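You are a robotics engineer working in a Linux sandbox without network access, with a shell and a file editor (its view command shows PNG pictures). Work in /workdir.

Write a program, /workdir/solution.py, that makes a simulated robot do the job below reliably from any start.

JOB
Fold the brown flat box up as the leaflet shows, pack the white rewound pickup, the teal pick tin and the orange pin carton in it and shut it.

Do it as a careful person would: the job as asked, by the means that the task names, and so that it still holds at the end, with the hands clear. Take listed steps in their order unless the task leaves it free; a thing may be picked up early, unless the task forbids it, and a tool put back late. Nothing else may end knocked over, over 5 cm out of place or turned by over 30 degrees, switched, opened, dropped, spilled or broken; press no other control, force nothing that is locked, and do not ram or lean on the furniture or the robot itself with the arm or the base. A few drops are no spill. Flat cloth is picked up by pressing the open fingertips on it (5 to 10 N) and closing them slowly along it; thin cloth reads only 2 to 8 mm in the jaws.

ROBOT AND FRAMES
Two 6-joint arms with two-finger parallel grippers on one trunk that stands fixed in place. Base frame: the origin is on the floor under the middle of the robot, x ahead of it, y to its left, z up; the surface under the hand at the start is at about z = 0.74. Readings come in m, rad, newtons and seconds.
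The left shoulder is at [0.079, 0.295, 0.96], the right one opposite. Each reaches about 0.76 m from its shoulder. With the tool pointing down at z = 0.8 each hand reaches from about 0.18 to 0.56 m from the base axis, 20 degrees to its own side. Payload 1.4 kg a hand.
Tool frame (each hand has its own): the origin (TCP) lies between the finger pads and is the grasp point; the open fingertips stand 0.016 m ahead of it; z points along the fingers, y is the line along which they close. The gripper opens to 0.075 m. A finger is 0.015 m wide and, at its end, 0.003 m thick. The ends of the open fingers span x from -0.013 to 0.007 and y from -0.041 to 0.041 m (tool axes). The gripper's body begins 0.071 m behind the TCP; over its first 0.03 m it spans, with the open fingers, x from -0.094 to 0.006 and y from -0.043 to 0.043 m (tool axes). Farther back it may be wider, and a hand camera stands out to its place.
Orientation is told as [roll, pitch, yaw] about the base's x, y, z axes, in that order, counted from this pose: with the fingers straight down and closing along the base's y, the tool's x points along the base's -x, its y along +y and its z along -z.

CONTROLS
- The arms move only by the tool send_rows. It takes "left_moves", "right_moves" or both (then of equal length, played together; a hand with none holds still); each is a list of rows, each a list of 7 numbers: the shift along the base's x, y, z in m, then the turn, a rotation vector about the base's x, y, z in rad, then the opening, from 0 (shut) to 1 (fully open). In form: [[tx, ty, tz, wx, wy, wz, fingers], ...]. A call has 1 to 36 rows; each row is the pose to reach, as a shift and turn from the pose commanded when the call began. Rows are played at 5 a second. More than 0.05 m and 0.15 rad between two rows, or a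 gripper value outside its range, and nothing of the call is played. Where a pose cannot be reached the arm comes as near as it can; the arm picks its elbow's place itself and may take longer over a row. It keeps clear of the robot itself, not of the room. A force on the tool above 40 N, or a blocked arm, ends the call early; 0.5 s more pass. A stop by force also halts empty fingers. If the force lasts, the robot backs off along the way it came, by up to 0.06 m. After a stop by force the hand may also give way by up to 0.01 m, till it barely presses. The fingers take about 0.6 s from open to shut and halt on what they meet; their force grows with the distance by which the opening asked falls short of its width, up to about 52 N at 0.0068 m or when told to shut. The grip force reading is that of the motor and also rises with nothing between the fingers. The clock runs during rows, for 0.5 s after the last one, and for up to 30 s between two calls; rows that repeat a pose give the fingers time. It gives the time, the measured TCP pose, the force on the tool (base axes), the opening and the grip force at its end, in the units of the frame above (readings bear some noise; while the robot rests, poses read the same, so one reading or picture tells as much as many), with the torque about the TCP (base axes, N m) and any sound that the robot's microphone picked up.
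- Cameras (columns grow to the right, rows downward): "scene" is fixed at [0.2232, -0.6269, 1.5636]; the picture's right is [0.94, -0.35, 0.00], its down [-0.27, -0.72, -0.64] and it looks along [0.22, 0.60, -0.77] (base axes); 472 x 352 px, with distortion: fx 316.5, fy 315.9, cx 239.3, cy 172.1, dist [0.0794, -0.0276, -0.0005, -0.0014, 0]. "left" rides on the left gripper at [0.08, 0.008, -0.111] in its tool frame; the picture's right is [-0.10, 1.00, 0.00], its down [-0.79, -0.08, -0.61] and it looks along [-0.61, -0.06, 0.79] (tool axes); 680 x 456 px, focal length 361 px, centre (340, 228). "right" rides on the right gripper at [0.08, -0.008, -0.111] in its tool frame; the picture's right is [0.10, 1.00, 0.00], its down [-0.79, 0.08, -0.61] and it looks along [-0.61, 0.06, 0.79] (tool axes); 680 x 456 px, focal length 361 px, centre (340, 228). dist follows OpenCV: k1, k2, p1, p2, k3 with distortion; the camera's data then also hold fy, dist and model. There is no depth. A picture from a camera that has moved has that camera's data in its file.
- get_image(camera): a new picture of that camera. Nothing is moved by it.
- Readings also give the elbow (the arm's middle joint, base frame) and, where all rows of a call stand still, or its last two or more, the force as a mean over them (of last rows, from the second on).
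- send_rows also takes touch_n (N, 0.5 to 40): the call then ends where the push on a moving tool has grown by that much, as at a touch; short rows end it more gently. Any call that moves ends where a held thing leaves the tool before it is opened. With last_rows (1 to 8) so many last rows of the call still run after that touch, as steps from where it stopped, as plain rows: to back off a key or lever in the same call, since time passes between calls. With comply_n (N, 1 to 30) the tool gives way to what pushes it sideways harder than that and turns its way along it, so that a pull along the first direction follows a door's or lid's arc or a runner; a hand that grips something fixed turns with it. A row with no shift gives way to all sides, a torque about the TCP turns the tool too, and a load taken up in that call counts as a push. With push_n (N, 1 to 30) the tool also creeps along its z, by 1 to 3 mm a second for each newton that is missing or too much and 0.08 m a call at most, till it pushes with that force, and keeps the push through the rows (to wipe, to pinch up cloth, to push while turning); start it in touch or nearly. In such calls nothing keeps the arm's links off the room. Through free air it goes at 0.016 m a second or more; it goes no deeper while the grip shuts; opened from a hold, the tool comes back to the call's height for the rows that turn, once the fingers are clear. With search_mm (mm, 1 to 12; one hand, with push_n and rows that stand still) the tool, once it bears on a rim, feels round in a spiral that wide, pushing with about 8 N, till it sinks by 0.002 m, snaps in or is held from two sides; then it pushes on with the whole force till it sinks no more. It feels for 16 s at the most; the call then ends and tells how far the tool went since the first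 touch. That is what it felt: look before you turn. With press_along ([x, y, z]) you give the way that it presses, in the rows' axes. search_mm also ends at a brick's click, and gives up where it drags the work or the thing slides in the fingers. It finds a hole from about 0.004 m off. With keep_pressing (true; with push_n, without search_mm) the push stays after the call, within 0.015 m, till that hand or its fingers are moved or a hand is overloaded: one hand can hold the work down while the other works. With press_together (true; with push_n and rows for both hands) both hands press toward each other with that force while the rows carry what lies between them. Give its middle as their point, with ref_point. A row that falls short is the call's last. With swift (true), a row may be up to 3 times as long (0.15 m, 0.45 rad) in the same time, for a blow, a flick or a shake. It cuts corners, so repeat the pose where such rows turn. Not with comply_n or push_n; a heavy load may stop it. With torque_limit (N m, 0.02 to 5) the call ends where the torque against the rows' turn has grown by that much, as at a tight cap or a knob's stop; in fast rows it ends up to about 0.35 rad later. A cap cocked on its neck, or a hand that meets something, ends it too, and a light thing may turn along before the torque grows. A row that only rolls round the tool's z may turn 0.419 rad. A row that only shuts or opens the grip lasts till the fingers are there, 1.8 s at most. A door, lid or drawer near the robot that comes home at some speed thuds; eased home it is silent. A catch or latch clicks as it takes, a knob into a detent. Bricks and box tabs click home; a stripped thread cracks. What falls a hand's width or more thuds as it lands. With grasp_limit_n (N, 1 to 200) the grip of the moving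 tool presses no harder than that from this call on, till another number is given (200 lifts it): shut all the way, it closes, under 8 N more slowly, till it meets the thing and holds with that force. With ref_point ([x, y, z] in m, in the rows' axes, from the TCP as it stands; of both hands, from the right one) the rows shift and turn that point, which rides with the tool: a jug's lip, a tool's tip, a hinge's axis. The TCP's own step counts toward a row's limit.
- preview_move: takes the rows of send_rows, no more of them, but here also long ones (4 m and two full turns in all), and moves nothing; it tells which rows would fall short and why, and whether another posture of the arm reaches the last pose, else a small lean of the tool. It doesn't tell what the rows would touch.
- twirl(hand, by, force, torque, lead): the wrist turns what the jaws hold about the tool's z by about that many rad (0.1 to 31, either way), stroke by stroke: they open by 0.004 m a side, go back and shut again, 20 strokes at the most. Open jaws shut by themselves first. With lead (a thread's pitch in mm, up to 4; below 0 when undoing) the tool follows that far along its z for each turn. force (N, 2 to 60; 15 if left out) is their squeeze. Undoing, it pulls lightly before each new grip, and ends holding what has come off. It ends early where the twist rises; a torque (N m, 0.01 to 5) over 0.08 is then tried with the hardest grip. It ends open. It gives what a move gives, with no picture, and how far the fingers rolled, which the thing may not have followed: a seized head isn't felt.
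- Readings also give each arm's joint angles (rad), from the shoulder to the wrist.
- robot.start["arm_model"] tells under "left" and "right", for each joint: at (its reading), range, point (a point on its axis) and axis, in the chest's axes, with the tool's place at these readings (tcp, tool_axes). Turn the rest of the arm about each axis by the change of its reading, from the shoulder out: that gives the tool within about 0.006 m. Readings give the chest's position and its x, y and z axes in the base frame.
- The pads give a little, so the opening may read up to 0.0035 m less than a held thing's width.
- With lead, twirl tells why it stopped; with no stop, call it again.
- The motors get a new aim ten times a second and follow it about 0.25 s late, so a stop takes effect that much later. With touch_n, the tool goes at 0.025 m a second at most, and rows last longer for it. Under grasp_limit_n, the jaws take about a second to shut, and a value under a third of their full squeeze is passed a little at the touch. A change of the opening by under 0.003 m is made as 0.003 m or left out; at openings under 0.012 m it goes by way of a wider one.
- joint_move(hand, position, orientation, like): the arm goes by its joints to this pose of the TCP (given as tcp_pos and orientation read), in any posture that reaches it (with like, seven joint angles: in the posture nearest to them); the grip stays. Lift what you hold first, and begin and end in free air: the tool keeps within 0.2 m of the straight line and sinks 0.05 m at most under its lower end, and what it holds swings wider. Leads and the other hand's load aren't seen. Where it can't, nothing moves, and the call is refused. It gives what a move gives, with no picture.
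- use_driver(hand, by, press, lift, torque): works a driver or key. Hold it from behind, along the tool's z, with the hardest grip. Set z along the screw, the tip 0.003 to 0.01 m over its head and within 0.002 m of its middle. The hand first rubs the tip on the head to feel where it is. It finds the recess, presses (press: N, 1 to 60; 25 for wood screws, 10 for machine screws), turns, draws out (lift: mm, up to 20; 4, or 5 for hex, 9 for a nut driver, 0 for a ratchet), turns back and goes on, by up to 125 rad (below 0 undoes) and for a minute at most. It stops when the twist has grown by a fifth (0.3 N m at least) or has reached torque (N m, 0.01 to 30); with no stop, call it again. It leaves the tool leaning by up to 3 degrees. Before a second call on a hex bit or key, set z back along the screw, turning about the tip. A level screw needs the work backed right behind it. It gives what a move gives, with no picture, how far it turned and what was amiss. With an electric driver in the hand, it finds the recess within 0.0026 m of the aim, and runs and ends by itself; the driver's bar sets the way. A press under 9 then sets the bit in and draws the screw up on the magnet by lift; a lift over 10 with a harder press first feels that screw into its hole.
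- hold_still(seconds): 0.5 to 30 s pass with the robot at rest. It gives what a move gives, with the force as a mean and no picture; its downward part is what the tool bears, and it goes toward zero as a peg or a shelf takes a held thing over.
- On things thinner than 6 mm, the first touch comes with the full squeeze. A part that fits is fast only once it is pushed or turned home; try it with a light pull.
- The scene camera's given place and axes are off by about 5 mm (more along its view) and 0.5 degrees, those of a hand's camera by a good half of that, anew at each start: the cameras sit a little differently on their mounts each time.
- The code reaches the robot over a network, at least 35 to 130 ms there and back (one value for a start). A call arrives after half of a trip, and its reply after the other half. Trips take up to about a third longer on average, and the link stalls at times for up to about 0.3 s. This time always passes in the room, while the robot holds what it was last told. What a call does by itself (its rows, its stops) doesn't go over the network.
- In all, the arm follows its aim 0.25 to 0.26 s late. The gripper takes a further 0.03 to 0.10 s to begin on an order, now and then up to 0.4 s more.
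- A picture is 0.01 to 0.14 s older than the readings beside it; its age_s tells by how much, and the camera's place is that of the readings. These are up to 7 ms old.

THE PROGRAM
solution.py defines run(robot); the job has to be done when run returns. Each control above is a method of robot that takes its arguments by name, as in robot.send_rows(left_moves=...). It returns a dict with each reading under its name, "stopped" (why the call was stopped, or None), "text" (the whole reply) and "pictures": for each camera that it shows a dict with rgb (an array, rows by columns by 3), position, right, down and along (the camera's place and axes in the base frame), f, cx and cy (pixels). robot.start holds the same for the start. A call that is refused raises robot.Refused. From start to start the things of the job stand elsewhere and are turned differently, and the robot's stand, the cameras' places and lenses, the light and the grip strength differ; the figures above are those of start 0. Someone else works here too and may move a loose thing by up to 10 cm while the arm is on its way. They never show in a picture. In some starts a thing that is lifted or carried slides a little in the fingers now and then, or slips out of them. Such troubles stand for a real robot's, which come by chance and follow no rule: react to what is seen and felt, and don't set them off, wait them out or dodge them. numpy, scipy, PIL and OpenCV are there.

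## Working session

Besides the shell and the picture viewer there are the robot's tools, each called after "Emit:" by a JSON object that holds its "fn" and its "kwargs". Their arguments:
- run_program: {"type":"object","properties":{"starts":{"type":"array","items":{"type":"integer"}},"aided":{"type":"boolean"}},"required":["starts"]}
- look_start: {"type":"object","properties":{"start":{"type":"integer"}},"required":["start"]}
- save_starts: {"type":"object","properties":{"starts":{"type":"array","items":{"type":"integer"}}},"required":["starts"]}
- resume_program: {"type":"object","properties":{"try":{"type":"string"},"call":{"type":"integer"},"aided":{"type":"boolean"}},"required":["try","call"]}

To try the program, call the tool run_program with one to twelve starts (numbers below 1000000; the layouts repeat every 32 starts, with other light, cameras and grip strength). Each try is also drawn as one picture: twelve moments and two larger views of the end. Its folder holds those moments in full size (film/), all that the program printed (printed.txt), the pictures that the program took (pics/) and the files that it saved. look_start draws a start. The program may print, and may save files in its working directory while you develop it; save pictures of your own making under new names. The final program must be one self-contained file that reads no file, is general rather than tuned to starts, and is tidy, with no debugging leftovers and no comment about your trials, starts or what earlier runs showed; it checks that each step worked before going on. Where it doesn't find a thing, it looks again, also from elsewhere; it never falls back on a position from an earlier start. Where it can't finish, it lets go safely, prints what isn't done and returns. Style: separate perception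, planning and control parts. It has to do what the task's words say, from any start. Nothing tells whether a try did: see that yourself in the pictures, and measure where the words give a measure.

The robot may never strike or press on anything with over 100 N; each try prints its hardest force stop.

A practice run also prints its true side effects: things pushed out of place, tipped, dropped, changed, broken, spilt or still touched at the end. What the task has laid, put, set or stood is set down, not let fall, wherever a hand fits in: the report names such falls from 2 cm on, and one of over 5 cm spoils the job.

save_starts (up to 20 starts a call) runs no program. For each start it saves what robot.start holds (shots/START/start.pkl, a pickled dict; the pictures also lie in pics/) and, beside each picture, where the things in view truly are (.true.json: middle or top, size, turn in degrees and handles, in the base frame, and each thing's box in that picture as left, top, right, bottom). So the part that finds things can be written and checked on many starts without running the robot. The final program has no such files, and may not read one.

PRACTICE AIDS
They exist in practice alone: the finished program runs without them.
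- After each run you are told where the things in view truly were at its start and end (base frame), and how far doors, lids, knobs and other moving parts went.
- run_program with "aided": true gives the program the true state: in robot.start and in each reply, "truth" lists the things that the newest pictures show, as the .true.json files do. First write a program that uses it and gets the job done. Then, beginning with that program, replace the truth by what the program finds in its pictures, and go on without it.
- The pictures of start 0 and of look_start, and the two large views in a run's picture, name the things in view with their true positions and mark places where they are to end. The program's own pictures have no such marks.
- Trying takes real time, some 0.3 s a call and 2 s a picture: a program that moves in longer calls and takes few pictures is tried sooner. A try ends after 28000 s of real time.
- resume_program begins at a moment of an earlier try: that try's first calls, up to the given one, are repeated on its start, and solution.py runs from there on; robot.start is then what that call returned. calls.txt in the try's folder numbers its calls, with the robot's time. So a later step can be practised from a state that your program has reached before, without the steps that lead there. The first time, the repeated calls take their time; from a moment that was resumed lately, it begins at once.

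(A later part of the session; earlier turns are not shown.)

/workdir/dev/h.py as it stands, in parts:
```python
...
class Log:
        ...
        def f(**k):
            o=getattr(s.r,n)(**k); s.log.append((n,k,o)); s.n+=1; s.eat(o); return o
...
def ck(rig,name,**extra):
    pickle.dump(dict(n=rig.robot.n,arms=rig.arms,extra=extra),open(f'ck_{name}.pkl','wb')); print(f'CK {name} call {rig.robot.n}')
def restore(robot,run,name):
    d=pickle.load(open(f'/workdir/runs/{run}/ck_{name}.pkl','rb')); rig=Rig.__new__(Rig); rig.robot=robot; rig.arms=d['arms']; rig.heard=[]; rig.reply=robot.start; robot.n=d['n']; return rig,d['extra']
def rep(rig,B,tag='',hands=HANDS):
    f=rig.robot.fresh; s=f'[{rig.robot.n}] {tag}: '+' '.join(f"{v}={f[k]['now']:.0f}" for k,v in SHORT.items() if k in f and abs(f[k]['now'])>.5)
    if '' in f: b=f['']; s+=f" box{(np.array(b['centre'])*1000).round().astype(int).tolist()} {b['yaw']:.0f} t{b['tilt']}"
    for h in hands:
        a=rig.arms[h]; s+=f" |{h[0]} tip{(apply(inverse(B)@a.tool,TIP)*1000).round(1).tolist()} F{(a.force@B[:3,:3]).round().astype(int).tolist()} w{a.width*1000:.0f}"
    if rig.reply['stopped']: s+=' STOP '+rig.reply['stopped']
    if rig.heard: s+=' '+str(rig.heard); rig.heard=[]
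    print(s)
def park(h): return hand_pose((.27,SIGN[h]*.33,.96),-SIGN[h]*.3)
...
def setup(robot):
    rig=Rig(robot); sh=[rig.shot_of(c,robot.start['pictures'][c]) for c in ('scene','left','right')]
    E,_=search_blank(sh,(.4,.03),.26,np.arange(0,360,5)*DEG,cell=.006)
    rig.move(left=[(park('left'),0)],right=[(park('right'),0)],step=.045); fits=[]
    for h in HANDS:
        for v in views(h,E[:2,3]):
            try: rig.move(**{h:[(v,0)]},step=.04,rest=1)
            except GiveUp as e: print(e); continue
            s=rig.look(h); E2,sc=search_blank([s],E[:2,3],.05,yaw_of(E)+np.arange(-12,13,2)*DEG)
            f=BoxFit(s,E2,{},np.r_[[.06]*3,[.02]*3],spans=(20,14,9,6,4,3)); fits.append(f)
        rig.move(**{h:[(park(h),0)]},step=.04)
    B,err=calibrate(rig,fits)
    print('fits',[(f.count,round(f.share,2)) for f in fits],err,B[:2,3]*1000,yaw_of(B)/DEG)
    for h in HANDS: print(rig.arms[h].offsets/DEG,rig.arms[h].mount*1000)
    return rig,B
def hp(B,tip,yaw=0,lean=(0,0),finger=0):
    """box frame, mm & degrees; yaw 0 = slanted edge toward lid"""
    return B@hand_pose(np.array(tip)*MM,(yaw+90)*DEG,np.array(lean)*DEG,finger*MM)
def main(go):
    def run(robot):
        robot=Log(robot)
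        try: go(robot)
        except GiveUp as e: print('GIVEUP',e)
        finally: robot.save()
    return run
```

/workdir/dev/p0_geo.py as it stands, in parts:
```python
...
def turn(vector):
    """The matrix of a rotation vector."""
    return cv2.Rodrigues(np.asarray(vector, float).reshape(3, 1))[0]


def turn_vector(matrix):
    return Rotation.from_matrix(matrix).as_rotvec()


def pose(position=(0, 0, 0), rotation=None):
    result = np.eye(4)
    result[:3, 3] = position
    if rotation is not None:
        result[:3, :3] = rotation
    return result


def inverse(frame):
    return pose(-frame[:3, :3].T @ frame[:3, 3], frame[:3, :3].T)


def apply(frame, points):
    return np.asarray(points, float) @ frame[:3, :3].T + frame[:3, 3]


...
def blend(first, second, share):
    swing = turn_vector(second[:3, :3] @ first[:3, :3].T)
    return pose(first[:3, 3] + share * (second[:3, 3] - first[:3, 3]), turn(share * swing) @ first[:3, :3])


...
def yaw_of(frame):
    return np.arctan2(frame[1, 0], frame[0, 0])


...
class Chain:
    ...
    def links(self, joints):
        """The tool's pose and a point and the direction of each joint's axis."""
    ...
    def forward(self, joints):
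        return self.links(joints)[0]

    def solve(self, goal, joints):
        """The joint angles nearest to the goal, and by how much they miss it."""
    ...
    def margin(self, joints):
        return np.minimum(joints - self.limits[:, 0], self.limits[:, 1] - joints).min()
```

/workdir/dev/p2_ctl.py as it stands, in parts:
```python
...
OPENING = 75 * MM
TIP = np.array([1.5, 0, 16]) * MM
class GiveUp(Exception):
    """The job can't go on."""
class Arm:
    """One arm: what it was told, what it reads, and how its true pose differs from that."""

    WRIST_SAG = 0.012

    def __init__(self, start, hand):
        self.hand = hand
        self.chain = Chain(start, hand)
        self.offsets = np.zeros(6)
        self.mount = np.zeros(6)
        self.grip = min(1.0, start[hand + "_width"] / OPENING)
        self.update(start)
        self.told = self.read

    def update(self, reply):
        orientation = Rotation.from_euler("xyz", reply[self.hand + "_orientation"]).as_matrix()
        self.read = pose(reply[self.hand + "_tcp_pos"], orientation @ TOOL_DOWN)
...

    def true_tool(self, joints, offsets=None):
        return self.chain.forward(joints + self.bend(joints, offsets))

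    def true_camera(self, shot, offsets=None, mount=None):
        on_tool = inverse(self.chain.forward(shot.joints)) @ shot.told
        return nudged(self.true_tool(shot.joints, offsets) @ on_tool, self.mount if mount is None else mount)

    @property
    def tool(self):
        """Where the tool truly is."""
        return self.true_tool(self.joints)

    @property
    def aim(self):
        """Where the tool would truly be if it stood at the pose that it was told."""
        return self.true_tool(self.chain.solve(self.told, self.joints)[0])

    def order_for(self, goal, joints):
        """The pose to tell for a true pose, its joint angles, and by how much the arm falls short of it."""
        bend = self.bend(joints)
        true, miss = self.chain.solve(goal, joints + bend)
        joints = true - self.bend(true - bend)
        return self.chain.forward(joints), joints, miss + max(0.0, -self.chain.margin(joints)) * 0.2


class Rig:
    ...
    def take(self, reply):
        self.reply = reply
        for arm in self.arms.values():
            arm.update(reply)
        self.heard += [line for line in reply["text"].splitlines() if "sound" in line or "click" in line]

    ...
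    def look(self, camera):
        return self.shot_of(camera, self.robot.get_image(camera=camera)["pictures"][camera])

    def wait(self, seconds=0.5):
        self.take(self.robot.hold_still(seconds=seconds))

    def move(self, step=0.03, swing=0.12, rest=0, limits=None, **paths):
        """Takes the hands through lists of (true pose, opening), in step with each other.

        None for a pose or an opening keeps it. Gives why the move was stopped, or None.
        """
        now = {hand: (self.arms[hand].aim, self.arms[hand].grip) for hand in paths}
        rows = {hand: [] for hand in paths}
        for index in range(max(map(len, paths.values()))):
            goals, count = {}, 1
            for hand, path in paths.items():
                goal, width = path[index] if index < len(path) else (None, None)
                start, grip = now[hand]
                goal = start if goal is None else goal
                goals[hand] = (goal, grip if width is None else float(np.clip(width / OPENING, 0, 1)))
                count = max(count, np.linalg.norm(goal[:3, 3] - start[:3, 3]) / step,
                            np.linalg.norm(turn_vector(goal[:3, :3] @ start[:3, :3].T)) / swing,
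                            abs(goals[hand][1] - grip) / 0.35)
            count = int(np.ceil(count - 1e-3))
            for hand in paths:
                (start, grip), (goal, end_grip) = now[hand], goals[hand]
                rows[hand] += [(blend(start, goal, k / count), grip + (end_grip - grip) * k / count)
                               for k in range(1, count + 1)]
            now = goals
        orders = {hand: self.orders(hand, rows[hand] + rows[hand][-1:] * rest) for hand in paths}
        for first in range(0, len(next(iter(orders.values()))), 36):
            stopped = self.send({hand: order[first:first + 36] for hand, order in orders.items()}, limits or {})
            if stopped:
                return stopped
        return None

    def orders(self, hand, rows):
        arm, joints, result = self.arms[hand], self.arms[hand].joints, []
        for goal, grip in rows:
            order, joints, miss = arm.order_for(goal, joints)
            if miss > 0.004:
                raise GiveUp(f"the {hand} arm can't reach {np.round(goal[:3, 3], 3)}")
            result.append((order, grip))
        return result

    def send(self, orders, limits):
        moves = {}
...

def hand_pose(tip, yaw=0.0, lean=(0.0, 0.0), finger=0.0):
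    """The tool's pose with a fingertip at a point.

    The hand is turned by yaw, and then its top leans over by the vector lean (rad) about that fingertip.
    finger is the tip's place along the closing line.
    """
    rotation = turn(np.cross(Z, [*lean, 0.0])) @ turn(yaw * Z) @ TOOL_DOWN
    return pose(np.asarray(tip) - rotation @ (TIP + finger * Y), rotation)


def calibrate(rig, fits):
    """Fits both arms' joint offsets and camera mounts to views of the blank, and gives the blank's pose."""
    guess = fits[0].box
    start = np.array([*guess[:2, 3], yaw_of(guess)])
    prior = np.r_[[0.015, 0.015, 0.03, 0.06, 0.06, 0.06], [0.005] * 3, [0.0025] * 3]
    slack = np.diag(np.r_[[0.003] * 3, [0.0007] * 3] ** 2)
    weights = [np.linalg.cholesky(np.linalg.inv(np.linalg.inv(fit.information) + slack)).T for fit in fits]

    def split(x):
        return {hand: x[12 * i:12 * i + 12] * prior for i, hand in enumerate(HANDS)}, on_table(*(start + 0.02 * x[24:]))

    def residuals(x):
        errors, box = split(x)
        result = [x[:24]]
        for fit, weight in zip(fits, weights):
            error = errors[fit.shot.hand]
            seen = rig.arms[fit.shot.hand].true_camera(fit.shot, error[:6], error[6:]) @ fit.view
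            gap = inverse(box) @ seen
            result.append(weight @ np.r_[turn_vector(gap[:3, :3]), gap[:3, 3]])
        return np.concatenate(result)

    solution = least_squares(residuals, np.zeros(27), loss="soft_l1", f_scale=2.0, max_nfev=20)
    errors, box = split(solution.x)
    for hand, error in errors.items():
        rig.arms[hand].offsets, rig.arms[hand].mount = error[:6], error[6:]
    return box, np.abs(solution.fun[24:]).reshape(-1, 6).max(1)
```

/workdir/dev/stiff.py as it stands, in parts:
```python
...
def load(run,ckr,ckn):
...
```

```bash
cd /workdir/dev; python - <<'E'
import re
s=open('p2_ctl.py').read()
s=s.replace('''    WRIST_SAG = 0.012
''','''    WRIST_SAG = 0.012
    STIFFNESS = np.array([300.0, 200.0, 200.0, 17.0, 13.3, 11.5])
    FRICTION = np.array([1.0, 1.0, 0.8, 0.07, 0.03, 0.05])
''')
s=s.replace('''        self.told = self.read

    def update''','''        self.told = self.read
        self.effort = np.zeros(3)

    def update''')
s=s.replace('''    @property
    def aim(self):
        """Where the tool would truly be if it stood at the pose that it was told."""
        return self.true_tool(self.chain.solve(self.told, self.joints)[0])

    def order_for(self, goal, joints):
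        """The pose to tell for a true pose, its joint angles, and by how much the arm falls short of it."""
        bend = self.bend(joints)
        true, miss = self.chain.solve(goal, joints + bend)
        joints = true - self.bend(true - bend)
        return self.chain.forward(joints), joints, miss + max(0.0, -self.chain.margin(joints)) * 0.2
''','''    def levers(self, joints):
        """The torque in each joint for a force at the fingertips."""
        tool, points, axes = self.chain.links(joints)
        return np.cross(axes, apply(tool, TIP) - points)

    @property
    def push(self):
        """The force with which the fingertips push, judged by how far the joints trail their aims."""
        torques = (self.chain.solve(self.told, self.joints)[0] - self.joints) * self.STIFFNESS
        return np.linalg.lstsq(self.levers(self.joints) / self.FRICTION[:, None], torques / self.FRICTION, None)[0]

    def order_for(self, goal, effort, joints):
        """The pose to tell so that the tool pushes with an effort at a true pose.

        Also gives the joint angles there, and by how much the arm falls short of it.
        """
        bend = self.bend(joints)
        true, miss = self.chain.solve(goal, joints + bend)
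        joints = true - self.bend(true - bend)
        told = joints + self.levers(joints) @ effort / self.STIFFNESS
        return self.chain.forward(told), joints, miss + max(0.0, -self.chain.margin(told)) * 0.2
''')
s=s.replace('''        self.effort = np.zeros(3)
''','''        self.aim, self.effort = self.read, np.zeros(3)
''')
a=s.index('    def move(self'); b=s.index('def hand_pose')
s=s[:a]+'''    def move(self, step=0.03, swing=0.12, rest=0, limits=None, **paths):
        """Takes the hands through lists of waypoints, in step with each other. Gives why it was stopped, or None."""
        now = {hand: Way(self.arms[hand].aim, self.arms[hand].grip * OPENING, self.arms[hand].effort) for hand in paths}
        rows = {hand: [] for hand in paths}
        for index in range(max(map(len, paths.values()))):
            goals = {hand: path[index].after(now[hand]) if index < len(path) else now[hand]
                     for hand, path in paths.items()}
            count = max(now[hand].rows_to(goals[hand], step, swing) for hand in paths)
            for hand in paths:
                rows[hand] += [now[hand].toward(goals[hand], k / count) for k in range(1, count + 1)]
            now = goals
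        orders = {hand: self.orders(hand, rows[hand] + rows[hand][-1:] * rest) for hand in paths}
        for first in range(0, len(next(iter(orders.values()))), 36):
            stopped = self.send({hand: order[first:first + 36] for hand, order in orders.items()}, limits or {})
            if stopped:
                return stopped
        return None

    def orders(self, hand, ways):
        arm, joints, result = self.arms[hand], self.arms[hand].joints, []
        for way in ways:
            order, joints, miss = arm.order_for(way.pose, way.effort, joints)
            if miss > 0.004:
                raise GiveUp(f"the {hand} arm can't reach {np.round(way.pose[:3, 3], 3)}")
            result.append((order, way))
        return result

    def send(self, orders, limits):
        moves = {}
        for hand, order in orders.items():
            told = self.arms[hand].told
            moves[hand + "_moves"] = [[*map(float, goal[:3, 3] - told[:3, 3]),
                                       *map(float, turn_vector(goal[:3, :3] @ told[:3, :3].T)),
                                       float(np.clip(way.width / OPENING, 0, 1))] for goal, way in order]
        reply = self.robot.send_rows(**moves, **limits)
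        self.take(reply)
        for hand, order in orders.items():
            arm = self.arms[hand]
            arm.told, way = order[-1]
            arm.aim, arm.grip, arm.effort = way.pose, way.width / OPENING, way.effort
            if reply["stopped"]:
                arm.told, arm.aim, arm.effort = arm.read, arm.tool, np.zeros(3)
        return reply["stopped"]


class Way:
    """A waypoint: the tool's true pose, its opening and the force that it pushes with. None keeps a value."""

    def __init__(self, pose=None, width=None, effort=(0.0, 0.0, 0.0)):
        self.pose, self.width, self.effort = pose, width, np.array(effort, float)

    def after(self, last):
        return Way(last.pose if self.pose is None else self.pose, last.width if self.width is None else self.width,
                   self.effort)

    def toward(self, goal, share):
        return Way(blend(self.pose, goal.pose, share), self.width + share * (goal.width - self.width),
                   self.effort + share * (goal.effort - self.effort))

    def rows_to(self, goal, step, swing):
        force = np.linalg.norm(goal.effort - self.effort)
        shift = np.linalg.norm(goal.pose[:3, 3] - self.pose[:3, 3])
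        angle = np.linalg.norm(turn_vector(goal.pose[:3, :3] @ self.pose[:3, :3].T))
        return int(np.ceil(max(1, shift / step + force / 15, force / 4, angle / swing + force / 8,
                               abs(goal.width - self.width) / (0.35 * OPENING)) - 1e-3))


'''+s[b:]
s=s.replace('''        rig.arms[hand].offsets, rig.arms[hand].mount = error[:6], error[6:]
''','''        arm = rig.arms[hand]
        arm.offsets, arm.mount = error[:6], error[6:]
        arm.aim = arm.true_tool(arm.chain.solve(arm.told, arm.joints)[0])
''')
open('p2_ctl.py','w').write(s)
s=open('h.py').read()
s=s.replace("rig.reply=robot.start; robot.n=d['n']; return","rig.reply=robot.start; robot.n=d['n']\n    for a in rig.arms.values():\n        if not hasattr(a,'effort'): a.effort=np.zeros(3); a.aim=a.true_tool(a.chain.solve(a.told,a.joints)[0])\n    return")
s=s.replace("rig.move(left=[(park('left'),0)],right=[(park('right'),0)]","rig.move(left=[Way(park('left'),0)],right=[Way(park('right'),0)]").replace("{h:[(v,0)]}","{h:[Way(v,0)]}").replace("{h:[(park(h),0)]}","{h:[Way(park(h),0)]}")
s=s.replace("F{(a.force@B[:3,:3]).round().astype(int).tolist()}","P{(a.push@B[:3,:3]).round(1).tolist()}")
s=s.replace("def main(go):","""def W(B,tip,yaw=0,lean=(0,0),f=(0,0,0),w=0,finger=0):
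    return Way(hp(B,tip,yaw,lean,finger),None if w is None else w*MM,B[:3,:3]@np.array(f,float))
def main(go):""")
open('h.py','w').write(s)
E
cd ..; cat > solution.py <<'E'
import sys; sys.path.insert(0,'/workdir/dev')
from h import *
@main
def run(robot):
    rig,e=restore(robot,'015_start23','lifted'); B=e['B']; L=rig.arms['left']
    def ang(n='left side'): return robot.truth[n]['now']
    def tip(f=0): return (apply(inverse(B)@L.tool,TIP+f*MM*Y)*1000)[[0,2]].round(1).tolist()
    def F(): return (L.push@B[:3,:3])[[0,2]].round(1)
    def P(x,z,lean=12,f=(0,0)): return W(B,(x,0,z),0,(-lean,0),(f[0],0,f[1]))
    def A(a,r,lean,ft,fr=0,off=3.5):
        c,s=np.cos(a*DEG),np.sin(a*DEG); return P(-96.5-r*c-off*s,1.5+r*s-off*c,lean,(ft*s+fr*c,ft*c-fr*s))
    rig.move(left=[P(-152,10,20),P(-152,10,42),P(-150,-1,42),P(-137,-1,42)],step=.01); print(tip(),F(),ang())
    rig.move(left=[P(-137,0,42,(5,3))]); print(tip(),F(),ang())
    for a,r in [(15,39),(22,37),(30,34),(40,31),(50,28),(60,27)]:
        rig.move(left=[A(a,r,42,3.5,3 if a<45 else 0,6)],step=.005); print(a,tip(),F(),ang())
    if ang()<30: return
    ck(rig,'under',B=B)
    def Wa(a,ft=3.3): return A(a,27,np.interp(a,[60,100],[42,15]),ft,0,5)
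    for a,hold in [(75,0),(100,0),(100,0),(100,15),(120,0),(135,0),(150,0),(165,0),(180,0)]:
        rig.move(left=[Wa(b) for b in range(60,a+1,5)],step=.01); s=f'{a}: tip{tip()} F{F()} at {ang()}'
        if hold: rig.wait(hold); s+=f' held {ang()}'
        rig.move(left=[Wa(b,0) for b in range(a-10,19,-10)]+[Wa(15,0)],step=.02); s+=f' rest {ang()}'
        if a in (75,135): rig.wait(15); s+=f' later {ang()}'
        print(s)
    rig.look('left')
E
```

```text
(no output)
```

Emit:
{"fn": "resume_program", "kwargs": {"try": "015_start23", "call": 27, "aided": true}}

```text
start 23: the program ran to its end; ended at 58 s after 8 calls; force stops 0; side effects: flat box is still touched; flat box left side is still touched; picture: runs/018_start23/film.png
truly, at the start (base frame, m): brown flat box middle [0.388, -0.02, 0.741], turned -92.0 degrees; white rewound pickup middle [0.276, 0.185, 0.749], turned 19.0 degrees; brown flat box inside top [0.39, -0.02, 0.743], turned -92.0 degrees; teal pick tin middle [0.32, -0.238, 0.748], turned 25.0 degrees; orange pin carton middle [0.537, -0.254, 0.748], turned -43.0 degrees; brown flat box left front ear middle [0.311, 0.1, 0.741], turned to -0.0 degrees (shut 90.0, open 0.0); brown flat box inner wall middle [0.261, -0.016, 0.741], turned to -0.0 degrees (shut 90.0, open 0.0); brown flat box wall top middle [0.285, -0.017, 0.741], turned to -0.0 degrees (shut 90.0, open 0.0); brown flat box front wall middle [0.31, -0.018, 0.741], turned to -0.0 degrees (shut 90.0, open 0.0); brown flat box left side middle [0.392, 0.098, 0.741], turned to 0.0 degrees (shut 90.0, open 0.0); brown flat box right front ear middle [0.304, -0.136, 0.741], turned to -0.0 degrees (shut 90.0, open 0.0); brown flat box right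 side middle [0.384, -0.138, 0.741], turned to 0.0 degrees (shut 90.0, open 0.0); brown flat box left back ear middle [0.469, 0.095, 0.741], turned to 0.0 degrees (shut 90.0, open 0.0); brown flat box back wall middle [0.466, -0.023, 0.741], turned to -0.0 degrees (shut 90.0, open 0.0); brown flat box right back ear middle [0.462, -0.14, 0.741], turned to 0.0 degrees (shut 90.0, open 0.0); small valve middle [0.358, -0.379, 0.778], turned -90.0 degrees
truly, at the end (base frame, m): brown flat box middle [0.388, -0.02, 0.741], turned -92.0 degrees; white rewound pickup middle [0.276, 0.185, 0.749], turned 19.0 degrees; brown flat box inside top [0.39, -0.02, 0.743], turned -92.0 degrees; teal pick tin middle [0.32, -0.238, 0.748], turned 25.0 degrees; orange pin carton middle [0.537, -0.254, 0.748], turned -43.0 degrees; brown flat box left side middle [0.391, 0.096, 0.752], turned to 28.6 degrees (shut 90.0, open 0.0); brown flat box left back ear middle [0.469, 0.093, 0.752], turned to 0.4 degrees (shut 90.0, open 0.0); brown flat box back wall middle [0.466, -0.022, 0.741], turned to 0.1 degrees (shut 90.0, open 0.0); brown flat box right side middle [0.384, -0.138, 0.741], turned to 0.1 degrees (shut 90.0, open 0.0); brown flat box left front ear middle [0.311, 0.098, 0.752], turned to 0.1 degrees (shut 90.0, open 0.0); brown flat box front wall middle [0.31, -0.017, 0.742], turned to 0.0 degrees (shut 90.0, open 0.0); brown flat box right back ear middle [0.462, -0.14, 0.742], turned to 0.1 degrees (shut 90.0, open 0.0); brown flat box wall top middle [0.285, -0.016, 0.742], turned to -0.0 degrees (shut 90.0, open 0.0); brown flat box right front ear middle [0.304, -0.135, 0.742], turned to 0.0 degrees (shut 90.0, open 0.0); brown flat box inner wall middle [0.26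, -0.016, 0.742], turned to -0.0 degrees (shut 90.0, open 0.0); brown flat box lid middle [0.539, -0.024, 0.742], turned to -0.0 degrees (shut 90.0, open 0.0)
truly, parts that move: brown flat box left front ear turns from 90 (shut) to 0 (open) degrees: -0 at the start, -0 to 0.1 on the way, 0.1 at the end; brown flat box inner wall turns from 90 (shut) to 0 (open) degrees: -0 at the start, -0 to -0 on the way, -0 at the end; brown flat box wall top turns from 90 (shut) to 0 (open) degrees: -0 at the start, -0 to -0 on the way, -0 at the end; brown flat box front wall turns from 90 (shut) to 0 (open) degrees: -0 at the start, -0 to -0 on the way, 0 at the end; brown flat box left side turns from 90 (shut) to 0 (open) degrees: 0 at the start, 0 to 28.6 on the way, 28.6 at the end; brown flat box right front ear turns from 90 (shut) to 0 (open) degrees: -0 at the start, -0 to -0 on the way, 0 at the end; brown flat box right side turns from 90 (shut) to 0 (open) degrees: 0 at the start, 0 to 0.1 on the way, 0.1 at the end; brown flat box left back ear turns from 90 (shut) to 0 (open) degrees: 0 at the start, 0 to 0.4 on the way, 0.4 at the end
[-139.0, -0.8] [ 2.9 -2.7] 8.9
[-137.1, 3.8] [ 9.2 -1.5] 13.7
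15 [-136.5, 7.8] [ 6.8 -0.4] 19.0
22 [-135.0, 10.8] [ 7.1 -0.4] 23.4
30 [-133.9, 12.3] [ 9.7 -2.6] 25.2
40 [-133.3, 12.3] [11.7 -1.9] 25.8
50 [-132.1, 13.1] [13.1 -2.7] 27.1
60 [-131.0, 13.9] [14.7 -3.1] 28.6
```

```bash
cd /workdir; cat > solution.py <<'E'
import sys; sys.path.insert(0,'/workdir/dev')
from h import *
@main
def run(robot):
    rig,e=restore(robot,'015_start23','lifted'); B=e['B']; L=rig.arms['left']
    def ang(n='left side'): return robot.truth[n]['now']
    def tip(f=0): return (apply(inverse(B)@L.tool,TIP+f*MM*Y)*1000)[[0,2]].round(1).tolist()
    def F(): return (L.push@B[:3,:3])[[0,2]].round(1)
    def P(x,z,lean=12,f=(0,0)): return W(B,(x,0,z),0,(-lean,0),(f[0],0,f[1]))
    def A(a,r,lean,ft,fr=0,off=3.5):
        c,s=np.cos(a*DEG),np.sin(a*DEG); return P(-96.5-r*c-off*s,1.5+r*s-off*c,lean,(ft*s+fr*c,ft*c-fr*s))
    def E(a,s,lean,ft,fr):
        c,n=np.cos(a*DEG),np.sin(a*DEG); cl,sl=np.cos(lean*DEG),np.sin(lean*DEG); h=2.5+.16*s
        return P(-96.5-43.4*c-1.5*n+s*sl-h*cl,1.5+43.4*n-1.5*c-s*cl-h*sl,lean,(ft*n+fr*c,ft*c-fr*n))
    rig.move(left=[P(-152,10,20),P(-152,10,42),P(-150,-1,42),P(-139,-1,42)],step=.01); print(tip(),F(),ang())
    for a,fr in [(10,4),(20,3),(30,2),(40,1),(50,0),(60,0),(70,0)]:
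        rig.move(left=[E(a,7,42,3,fr)],step=.005); print(a,tip(),F(),ang())
    if ang()<30: return
    ck(rig,'under',B=B)
    def Wa(a,ft=3.3): return A(a,33,np.interp(a,[60,100],[42,15]),ft,0,4)
    for a,hold in [(75,0),(100,0),(100,0),(100,15),(120,0),(135,0),(150,0),(165,0),(180,0)]:
        rig.move(left=[Wa(b) for b in range(70,a+1,5)],step=.01); s=f'{a}: tip{tip()} F{F()} at {ang()}'
        if hold: rig.wait(hold); s+=f' held {ang()}'
        rig.move(left=[Wa(b,0) for b in range(a-10,19,-10)]+[Wa(15,0)],step=.02); s+=f' rest {ang()}'
        if a in (75,135): rig.wait(15); s+=f' later {ang()}'
        print(s); rig.move(left=[Wa(b,0) for b in range(20,61,10)],step=.02)
    rig.look('left')
E
```

```text
(no output)
```

Emit:
{"fn": "resume_program", "kwargs": {"try": "015_start23", "call": 27, "aided": true}}

```text
start 23: the program ran to its end; ended at 177 s after 39 calls; force stops 0; side effects: flat box is still touched; picture: runs/019_start23/film.png
truly, at the start (base frame, m): brown flat box middle [0.388, -0.02, 0.741], turned -92.0 degrees; white rewound pickup middle [0.276, 0.185, 0.749], turned 19.0 degrees; brown flat box inside top [0.39, -0.02, 0.743], turned -92.0 degrees; teal pick tin middle [0.32, -0.238, 0.748], turned 25.0 degrees; orange pin carton middle [0.537, -0.254, 0.748], turned -43.0 degrees; brown flat box left front ear middle [0.311, 0.1, 0.741], turned to -0.0 degrees (shut 90.0, open 0.0); brown flat box inner wall middle [0.261, -0.016, 0.741], turned to -0.0 degrees (shut 90.0, open 0.0); brown flat box wall top middle [0.285, -0.017, 0.741], turned to -0.0 degrees (shut 90.0, open 0.0); brown flat box front wall middle [0.31, -0.018, 0.741], turned to -0.0 degrees (shut 90.0, open 0.0); brown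 flat box left side middle [0.392, 0.098, 0.741], turned to 0.0 degrees (shut 90.0, open 0.0); brown flat box right front ear middle [0.304, -0.136, 0.741], turned to -0.0 degrees (shut 90.0, open 0.0); brown flat box right side middle [0.384, -0.138, 0.741], turned to 0.0 degrees (shut 90.0, open 0.0); brown flat box left back ear middle [0.469, 0.095, 0.741], turned to 0.0 degrees (shut 90.0, open 0.0); brown flat box back wall middle [0.466, -0.023, 0.741], turned to -0.0 degrees (shut 90.0, open 0.0); brown flat box right back ear middle [0.462, -0.14, 0.741], turned to 0.0 degrees (shut 90.0, open 0.0); small valve middle [0.358, -0.379, 0.778], turned -90.0 degrees
truly, at the end (base frame, m): brown flat box middle [0.387, -0.015, 0.741], turned -92.0 degrees; white rewound pickup middle [0.276, 0.185, 0.749], turned 19.0 degrees; brown flat box inside top [0.389, -0.016, 0.743], turned -92.0 degrees; teal pick tin middle [0.32, -0.238, 0.748], turned 25.0 degrees; orange pin carton middle [0.537, -0.254, 0.748], turned -43.0 degrees; brown flat box left side middle [0.39, 0.082, 0.763], turned to 87.4 degrees (shut 90.0, open 0.0); brown flat box left back ear middle [0.464, 0.094, 0.762], turned to -35.4 degrees (shut 90.0, open 0.0); brown flat box left front ear middle [0.315, 0.1, 0.762], turned to -35.4 degrees (shut 90.0, open 0.0); brown flat box back wall middle [0.465, -0.018, 0.741], turned to 0.2 degrees (shut 90.0, open 0.0); brown flat box right side middle [0.384, -0.134, 0.742], turned to 0.2 degrees (shut 90.0, open 0.0); brown flat box front wall middle [0.309, -0.013, 0.742], turned to -0.0 degrees (shut 90.0, open 0.0); brown flat box right back ear middle [0.461, -0.136, 0.742], turned to 0.2 degrees (shut 90.0, open 0.0); brown flat box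 right front ear middle [0.303, -0.131, 0.742], turned to -0.0 degrees (shut 90.0, open 0.0); brown flat box inner wall middle [0.26, -0.012, 0.742], turned to -0.0 degrees (shut 90.0, open 0.0); brown flat box lid middle [0.538, -0.02, 0.742], turned to -0.1 degrees (shut 90.0, open 0.0); brown flat box left lid wing middle [0.544, 0.087, 0.742], turned to -0.0 degrees (shut 90.0, open 0.0)
truly, parts that move: brown flat box left front ear turns from 90 (shut) to 0 (open) degrees: -0 at the start, -72.1 to 0.1 on the way, -35.4 at the end; brown flat box inner wall turns from 90 (shut) to 0 (open) degrees: -0 at the start, -0 to -0 on the way, -0 at the end; brown flat box wall top turns from 90 (shut) to 0 (open) degrees: -0 at the start, -0 to -0 on the way, -0 at the end; brown flat box front wall turns from 90 (shut) to 0 (open) degrees: -0 at the start, -0 to -0 on the way, -0 at the end; brown flat box left side turns from 90 (shut) to 0 (open) degrees: 0 at the start, 0 to 159.7 on the way, 87.4 at the end; brown flat box right front ear turns from 90 (shut) to 0 (open) degrees: -0 at the start, -0 to -0 on the way, -0 at the end; brown flat box right side turns from 90 (shut) to 0 (open) degrees: 0 at the start, 0 to 0.2 on the way, 0.2 at the end; brown flat box left back ear turns from 90 (shut) to 0 (open) degrees: 0 at the start, -72 to 0.4 on the way, -35.4 at the end
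[-140.1, -0.5] [ 2.5 -2.4] 9.1
10 [-137.5, 3.1] [ 8.  -1.5] 12.2
20 [-136.6, 8.3] [ 6.3 -0.5] 19.5
30 [-134.5, 13.9] [ 5.5 -0.4] 27.4
40 [-132.0, 18.7] [ 6.4 -0.6] 34.3
50 [-126.6, 25.2] [ 6.2 -0.6] 45.8
60 [-119.7, 29.7] [5.  0.2] 57.0
70 [-112.5, 32.7] [4.5 0.1] 68.5
CK under call 35
75: tip[-108.3, 33.5] F[2.9 0.9] at 75.6 rest 35.9 later 35.9
100: tip[-96.1, 35.8] F[ 3.5 -1.7] at 96.0 rest 47.2
100: tip[-94.8, 35.0] F[ 3.1 -0.2] at 98.7 rest 50.8
100: tip[-93.5, 36.2] F[ 2.9 -0.7] at 100.9 held 102.0 rest 59.6
120: tip[-82.9, 33.1] F[ 2.3 -2.2] at 118.3 rest 63.7
135: tip[-75.3, 28.3] F[ 2.4 -2.6] at 132.6 rest 69.5 later 69.5
150: tip[-71.1, 24.6] F[ 3.1 -6.7] at 139.7 rest 75.7
165: tip[-68.4, 20.4] F[  3.7 -10.4] at 146.2 rest 81.0
180: tip[-64.8, 11.8] F[  2.7 -11.2] at 159.7 rest 87.4
```

```bash
cd /workdir
cat > solution.py <<'E'
import sys; sys.path.insert(0,'/workdir/dev')
from h import *
@main
def run(robot):
    rig,e=restore(robot,'019_start23','under'); B=e['B']; L=rig.arms['left']
    def ang(n='left side'): return robot.truth[n]['now']
    def tip(f=0): return (apply(inverse(B)@L.tool,TIP+f*MM*Y)*1000)[[0,2]].round(1).tolist()
    def F(): return (L.push@B[:3,:3])[[0,2]].round(1)
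    def P(x,z,lean=12,f=(0,0)): return W(B,(x,0,z),0,(-lean,0),(f[0],0,f[1]))
    def A(a,r,lean,ft,fr=0,off=3.5):
        c,s=np.cos(a*DEG),np.sin(a*DEG); return P(-96.5-r*c-off*s,1.5+r*s-off*c,lean,(ft*s+fr*c,ft*c-fr*s))
    def Wa(a,ft=3.3): return A(a,33,np.interp(a,[60,100],[42,15]),ft,0,4)
    t0=time.time()
    for a,hold in [(130,0),(130,3),(130,6),(130,12),(130,30),(130,60),(130,120)]:
        rig.move(left=[Wa(b) for b in range(70,a+1,10)],step=.02); s=f'{a} {hold}: tip{tip()} F{F()} at {ang()}'
        while hold>0: rig.wait(min(hold,30)); hold-=30; s+=f' held {ang()}'
        rig.move(left=[Wa(b,0) for b in range(a-10,39,-20)],step=.02); s+=f' rest {ang()}'
        print(s,round(time.time()-t0))
    for i in range(3): rig.wait(30); print(ang())
E
```

```text
(no output)
```

Emit:
{"fn": "resume_program", "kwargs": {"try": "019_start23", "call": 35, "aided": true}}

```text
start 23: the program ran to its end; ended at 421 s after 27 calls; force stops 0; side effects: flat box is still touched; picture: runs/020_start23/film.png
truly, at the start (base frame, m): brown flat box middle [0.388, -0.02, 0.741], turned -92.0 degrees; white rewound pickup middle [0.276, 0.185, 0.749], turned 19.0 degrees; brown flat box inside top [0.39, -0.02, 0.743], turned -92.0 degrees; teal pick tin middle [0.32, -0.238, 0.748], turned 25.0 degrees; orange pin carton middle [0.537, -0.254, 0.748], turned -43.0 degrees; brown flat box left front ear middle [0.311, 0.1, 0.741], turned to -0.0 degrees (shut 90.0, open 0.0); brown flat box inner wall middle [0.261, -0.016, 0.741], turned to -0.0 degrees (shut 90.0, open 0.0); brown flat box wall top middle [0.285, -0.017, 0.741], turned to -0.0 degrees (shut 90.0, open 0.0); brown flat box front wall middle [0.31, -0.018, 0.741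], turned to -0.0 degrees (shut 90.0, open 0.0); brown flat box left side middle [0.392, 0.098, 0.741], turned to 0.0 degrees (shut 90.0, open 0.0); brown flat box right front ear middle [0.304, -0.136, 0.741], turned to -0.0 degrees (shut 90.0, open 0.0); brown flat box right side middle [0.384, -0.138, 0.741], turned to 0.0 degrees (shut 90.0, open 0.0); brown flat box left back ear middle [0.469, 0.095, 0.741], turned to 0.0 degrees (shut 90.0, open 0.0); brown flat box back wall middle [0.466, -0.023, 0.741], turned to -0.0 degrees (shut 90.0, open 0.0); brown flat box right back ear middle [0.462, -0.14, 0.741], turned to 0.0 degrees (shut 90.0, open 0.0); small valve middle [0.358, -0.379, 0.778], turned -90.0 degrees
truly, at the end (base frame, m): brown flat box middle [0.386, -0.012, 0.741], turned -92.0 degrees; white rewound pickup middle [0.276, 0.185, 0.749], turned 19.0 degrees; brown flat box inside top [0.388, -0.012, 0.743], turned -92.0 degrees; teal pick tin middle [0.32, -0.238, 0.748], turned 25.0 degrees; orange pin carton middle [0.537, -0.254, 0.748], turned -43.0 degrees; brown flat box left side middle [0.39, 0.089, 0.763], turned to 79.7 degrees (shut 90.0, open 0.0); brown flat box left back ear middle [0.467, 0.086, 0.762], turned to -0.2 degrees (shut 90.0, open 0.0); brown flat box back wall middle [0.465, -0.014, 0.741], turned to 0.1 degrees (shut 90.0, open 0.0); brown flat box right side middle [0.383, -0.13, 0.742], turned to 0.3 degrees (shut 90.0, open 0.0); brown flat box left front ear middle [0.309, 0.091, 0.763], turned to -0.1 degrees (shut 90.0, open 0.0); brown flat box front wall middle [0.308, -0.009, 0.742], turned to -0.0 degrees (shut 90.0, open 0.0); brown flat box right back ear middle [0.46, -0.132, 0.742], turned to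 0.3 degrees (shut 90.0, open 0.0); brown flat box wall top middle [0.283, -0.009, 0.742], turned to -0.0 degrees (shut 90.0, open 0.0); brown flat box right front ear middle [0.302, -0.127, 0.742], turned to -0.0 degrees (shut 90.0, open 0.0); brown flat box inner wall middle [0.259, -0.008, 0.742], turned to -0.0 degrees (shut 90.0, open 0.0); brown flat box lid middle [0.538, -0.017, 0.742], turned to -0.1 degrees (shut 90.0, open 0.0)
truly, parts that move: brown flat box left front ear turns from 90 (shut) to 0 (open) degrees: -0 at the start, -0.1 to 0.1 on the way, -0.1 at the end; brown flat box inner wall turns from 90 (shut) to 0 (open) degrees: -0 at the start, -0 to -0 on the way, -0 at the end; brown flat box wall top turns from 90 (shut) to 0 (open) degrees: -0 at the start, -0 to -0 on the way, -0 at the end; brown flat box front wall turns from 90 (shut) to 0 (open) degrees: -0 at the start, -0 to -0 on the way, -0 at the end; brown flat box left side turns from 90 (shut) to 0 (open) degrees: 0 at the start, 0 to 134.2 on the way, 79.7 at the end; brown flat box right front ear turns from 90 (shut) to 0 (open) degrees: -0 at the start, -0 to -0 on the way, -0 at the end; brown flat box right side turns from 90 (shut) to 0 (open) degrees: 0 at the start, 0 to 0.3 on the way, 0.3 at the end; brown flat box left back ear turns from 90 (shut) to 0 (open) degrees: 0 at the start, -0.2 to 0.4 on the way, -0.2 at the end
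130 0: tip[-78.2, 29.5] F[ 2.5 -1.4] at 124.4 rest 62.1 12
130 3: tip[-76.5, 30.0] F[ 1.6 -1.6] at 127.2 held 127.5 rest 72.6 31
130 6: tip[-76.1, 30.1] F[ 1.5 -1.8] at 127.8 held 128.4 rest 75.8 55
130 12: tip[-76.5, 30.4] F[ 1.6 -1.8] at 127.4 held 129.5 rest 76.8 91
130 30: tip[-76.1, 29.8] F[ 1.5 -1.7] at 128.9 held 130.3 rest 77.4 164
130 60: tip[-76.6, 30.9] F[ 2.  -2.6] at 128.3 held 130.7 held 131.6 rest 78.2 294
130 120: tip[-77.0, 29.4] F[ 1.5 -1.4] at 131.4 held 132.7 held 133.5 held 133.9 held 134.2 rest 79.8 545
79.8
79.7
79.7
```

```bash
cd /workdir
python - <<'E'
import json,glob
for s in range(32):
    T={}
    for f in glob.glob(f'shots/{s}/pics/*.true.json'):
        for t in json.load(open(f))['things']: T[t['name']]=t
    b=T.get('brown flat box')
    o=' '.join(f"{k.split()[-1][:6]}({v['centre'][0]:.2f},{v['centre'][1]:.2f})" for k,v in T.items() if not k.startswith('brown') and 'centre' in v)
    print(s,b and (b['centre'][:2],b['yaw']),o[:150])
E
```

```text
0 ([0.477, 0.103], -76.0) pickup(0.55,0.32) tin(0.64,-0.08) carton(0.52,-0.09) knob(0.40,-0.37) amplif(0.55,-0.49) valve(0.46,-0.28) valve(0.52,-0.28)
1 ([0.384, 0.104], 84.0) pickup(0.48,0.30) tin(0.44,-0.12) carton(0.58,-0.16) knob(0.35,-0.48) valve(0.41,-0.33)
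2 ([0.487, 0.062], -58.0) pickup(0.49,0.27) tin(0.63,-0.08) carton(0.50,-0.20) valve(0.46,-0.28)
3 ([0.379, -0.007], -126.0) pickup(0.54,0.23) tin(0.59,-0.22) carton(0.39,-0.25) valve(0.47,-0.33) valve(0.41,-0.38) valve(0.47,-0.38)
4 ([0.339, 0.144], -118.0) pickup(0.44,0.35) tin(0.48,-0.13) carton(0.38,-0.13) knob(0.30,-0.37) valve(0.36,-0.28) valve(0.42,-0.28)
5 ([0.324, -0.026], -91.0) pickup(0.57,0.21) tin(0.39,-0.24) carton(0.56,-0.28) valve(0.42,-0.33) valve(0.36,-0.38)
6 ([0.363, -0.029], -103.0) pickup(0.52,0.24) tin(0.52,-0.24) carton(0.38,-0.24) valve(0.47,-0.33) valve(0.41,-0.38) valve(0.47,-0.38)
7 ([0.442, 0.103], -105.0) pickup(0.48,0.31) tin(0.62,-0.13) carton(0.36,-0.08) valve(0.46,-0.23) valve(0.46,-0.28)
8 ([0.242, 0.138], -123.0) pickup(0.39,0.32) tin(0.34,-0.12) carton(0.23,-0.11) valve(0.26,-0.23)
9 ([0.461, 0.076], -106.0) pickup(0.58,0.27) tin(0.65,-0.14) carton(0.36,-0.15) knob(0.40,-0.42) valve(0.46,-0.33) amplif(0.55,-0.54) valve(0.52,-0.33)
10 ([0.459, 0.084], -68.0) pickup(0.44,0.29) tin(0.49,-0.18) carton(0.38,-0.17) knob(0.40,-0.42) valve(0.46,-0.33) amplif(0.55,-0.54) valve(0.52,-0.28)
11 ([0.444, 0.048], -73.0) pickup(0.56,0.28) tin(0.63,-0.10) carton(0.32,-0.12) valve(0.47,-0.28) valve(0.41,-0.33)
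12 ([0.321, 0.04], -85.0) pickup(0.41,0.28) tin(0.49,-0.20) carton(0.26,-0.18)
13 ([0.441, 0.122], -119.0) pickup(0.39,0.34) tin(0.39,-0.11) carton(0.49,-0.14) knob(0.35,-0.37) amplif(0.50,-0.49) valve(0.41,-0.28) valve(0.47,-0.28)
14 ([0.489, -0.052], 83.0) pickup(0.45,0.11) tin(0.53,-0.28) carton(0.34,-0.34) plug(0.42,0.39) plug(0.43,0.28) lead(0.31,0.41) board(0.54,0.52) lead(0.32,0.30)
15 ([0.444, 0.07], -101.0) pickup(0.40,0.30) tin(0.56,-0.14) carton(0.39,-0.14) knob(0.35,-0.48) valve(0.41,-0.33)
16 ([0.428, -0.038], -102.0) pickup(0.57,0.12) tin(0.33,-0.28) carton(0.49,-0.27) plug(0.42,0.39) plug(0.43,0.28) lead(0.31,0.41) board(0.54,0.52) valve(0.41,-0.48) lead(0.32,0.30
17 ([0.389, -0.007], -70.0) pickup(0.29,0.23) tin(0.48,-0.24) carton(0.41,-0.19) valve(0.36,-0.33)
18 ([0.491, 0.043], -120.0) pickup(0.60,0.23) tin(0.41,-0.14) carton(0.53,-0.20) valve(0.46,-0.33) lead(0.37,0.40)
19 ([0.434, 0.029], -86.0) pickup(0.32,0.26) tin(0.46,-0.21) carton(0.56,-0.16) valve(0.41,-0.28) valve(0.41,-0.33)
20 ([0.273, 0.091], -68.0) pickup(0.43,0.36) tin(0.47,-0.05) carton(0.43,-0.14) valve(0.31,-0.28) knob(0.25,-0.37) valve(0.37,-0.28) amplif(0.40,-0.49)
21 ([0.474, 0.059], -99.0) pickup(0.46,0.23) tin(0.62,-0.22) carton(0.56,-0.15) knob(0.40,-0.47) valve(0.46,-0.38) valve(0.46,-0.33) amplif(0.55,-0.59)
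22 ([0.447, -0.056], -118.0) pickup(0.58,0.13) tin(0.56,-0.30) carton(0.47,-0.32) valve(0.52,-0.43) valve(0.46,-0.48) valve(0.52,-0.48)
23 ([0.388, -0.02], -92.0) pickup(0.28,0.18) tin(0.32,-0.24) carton(0.54,-0.25) valve(0.36,-0.38)
24 ([0.325, 0.115], -85.0) pickup(0.36,0.31) tin(0.47,-0.12) carton(0.28,-0.11) valve(0.43,-0.23) valve(0.31,-0.28)
25 ([0.45, 0.012], -71.0) pickup(0.48,0.23) tin(0.58,-0.14) carton(0.41,-0.21) valve(0.47,-0.33) valve(0.41,-0.38) valve(0.47,-0.38)
26 ([0.418, 0.061], -105.0) pickup(0.56,0.34) tin(0.33,-0.10) carton(0.46,-0.15) valve(0.47,-0.23) valve(0.41,-0.28)
27 ([0.492, -0.089], -64.0) pickup(0.42,0.18) tin(0.69,-0.25) carton(0.39,-0.27) lead(0.37,0.35) valve(0.46,-0.38)
28 ([0.38, 0.049], -79.0) pickup(0.61,0.21) tin(0.57,-0.18) carton(0.47,-0.16) valve(0.42,-0.33) valve(0.36,-0.38)
29 ([0.437, 0.055], -70.0) pickup(0.39,0.26) tin(0.40,-0.16) carton(0.52,-0.23) valve(0.47,-0.33) valve(0.41,-0.38) valve(0.47,-0.38)
30 ([0.322, -0.011], -81.0) pickup(0.49,0.24) tin(0.47,-0.18) carton(0.31,-0.21)
31 ([0.385, -0.056], -60.0) pickup(0.31,0.12) tin(0.49,-0.34) carton(0.40,-0.31) knob(0.30,-0.63) valve(0.36,-0.48) valve(0.42,-0.48) valve(0.36,-0.43)
```

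View /workdir/runs/019_start23/film.png

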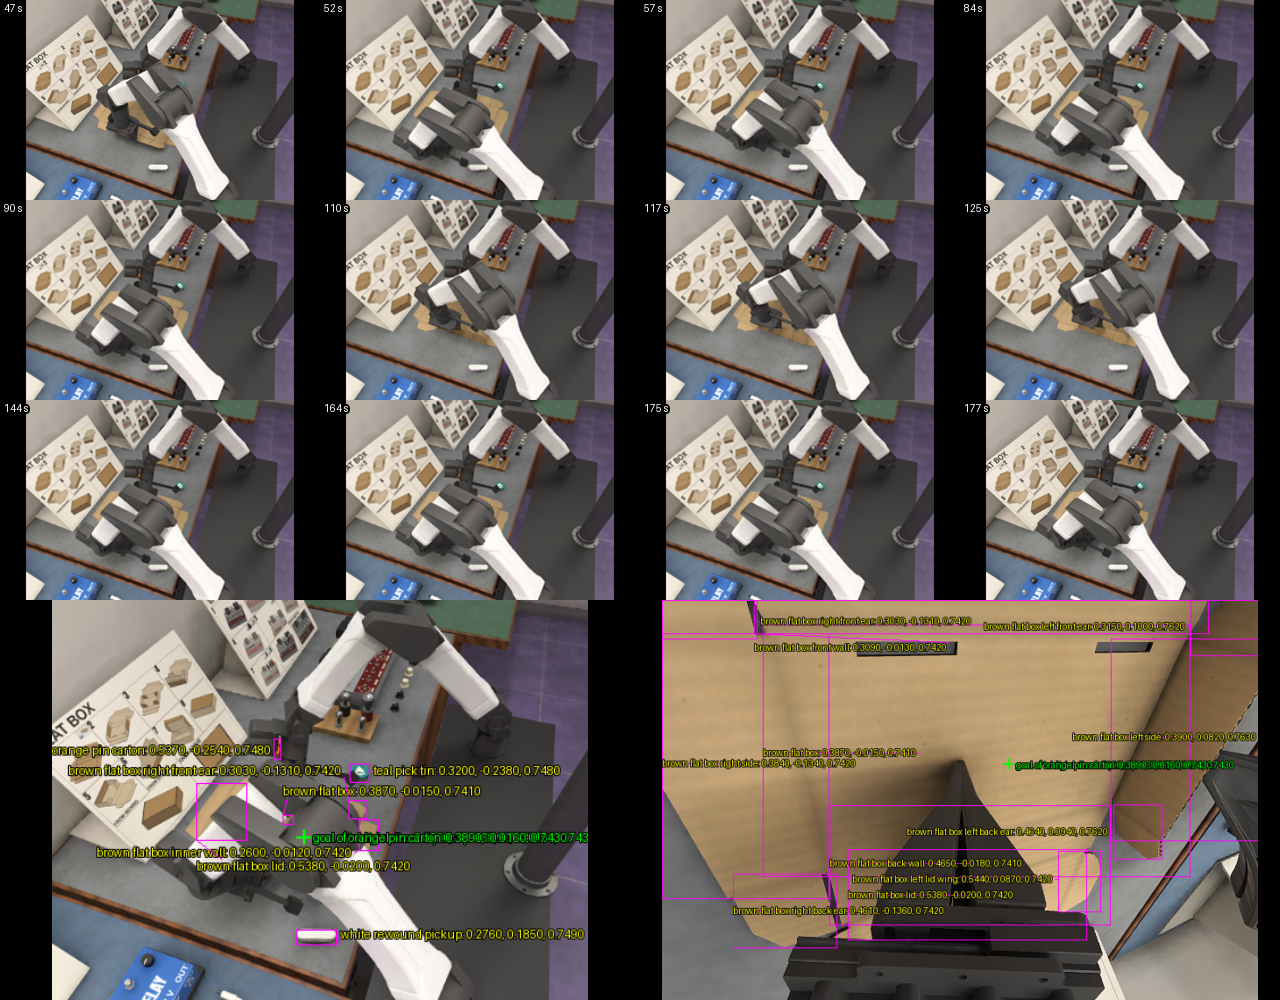

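```bash
cd /workdir; cat > solution.py <<'E'
import sys; sys.path.insert(0,'/workdir/dev')
from h import *
@main
def run(robot):
    rig,e=restore(robot,'007_start23','cal'); B=e['B']; L=rig.arms['left']; R=rig.arms['right']
    def prev(**p):
        mv={}
        for h,poses in p.items():
            t=rig.arms[h].told
            mv[h+'_moves']=[[*map(float,g[:3,3]-t[:3,3]),*map(float,turn_vector(g[:3,:3]@t[:3,:3].T)),0.] for g in poses]
        o=robot.preview_move(**mv); return o
    o=prev(left=[hand_pose((.3,.05,.8),-90*DEG)]+[hand_pose((x,.05,.75),-90*DEG) for x in np.arange(.26,.09,-.01)]); print(o.keys(),o['text'])
    for yaw,lean in [(-90,-13),(-90,-28),(0,0),(0,20),(-45,0)]:
        o=prev(left=[hand_pose((.3,.1,.8),yaw*DEG)]+[hand_pose((x,.1,.75),yaw*DEG,(lean*DEG,0)) for x in np.arange(.30,.09,-.01)]); print(yaw,lean,o['text'][:420])
    ds=np.arange(.1,0.005,-.005)
    for yl,yr,lean in [(0,0,0),(0,0,20),(-90,0,20),(-90,90,20)]:
        o=prev(left=[hand_pose((.35,d,.8),yl*DEG,(0,lean*DEG)) for d in ds],right=[hand_pose((.35,-d,.8),yr*DEG,(0,-lean*DEG)) for d in ds]); print(yl,yr,lean,o['text'][:420])
    def two(Bx,z,f): return dict(left=[W(Bx,(-85,0,z),0,(-15,0),(0,0,-f))],right=[W(Bx,(85,0,z),0,(15,0),(0,0,-f))])
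    rig.move(**two(B,50,0)); rig.look('left')
    for f,d,a in [(5,(0,-.03,0),0),(5,(0,0,0),20),(10,(0.0,.03,0),-20)]:
        rig.move(**two(B,10,0)); rig.move(**two(B,3,f)); rep(rig,B,'press')
        B=B@pose(d,turn(a*DEG*Z)); rig.move(**two(B,3,f),step=.008,swing=.05); rep(rig,B,'dragged'); print(B[:2,3]*1000,yaw_of(B)/DEG)
    rig.move(**two(B,50,0)); rep(rig,B,'up')
E
```

```text
(no output)
```

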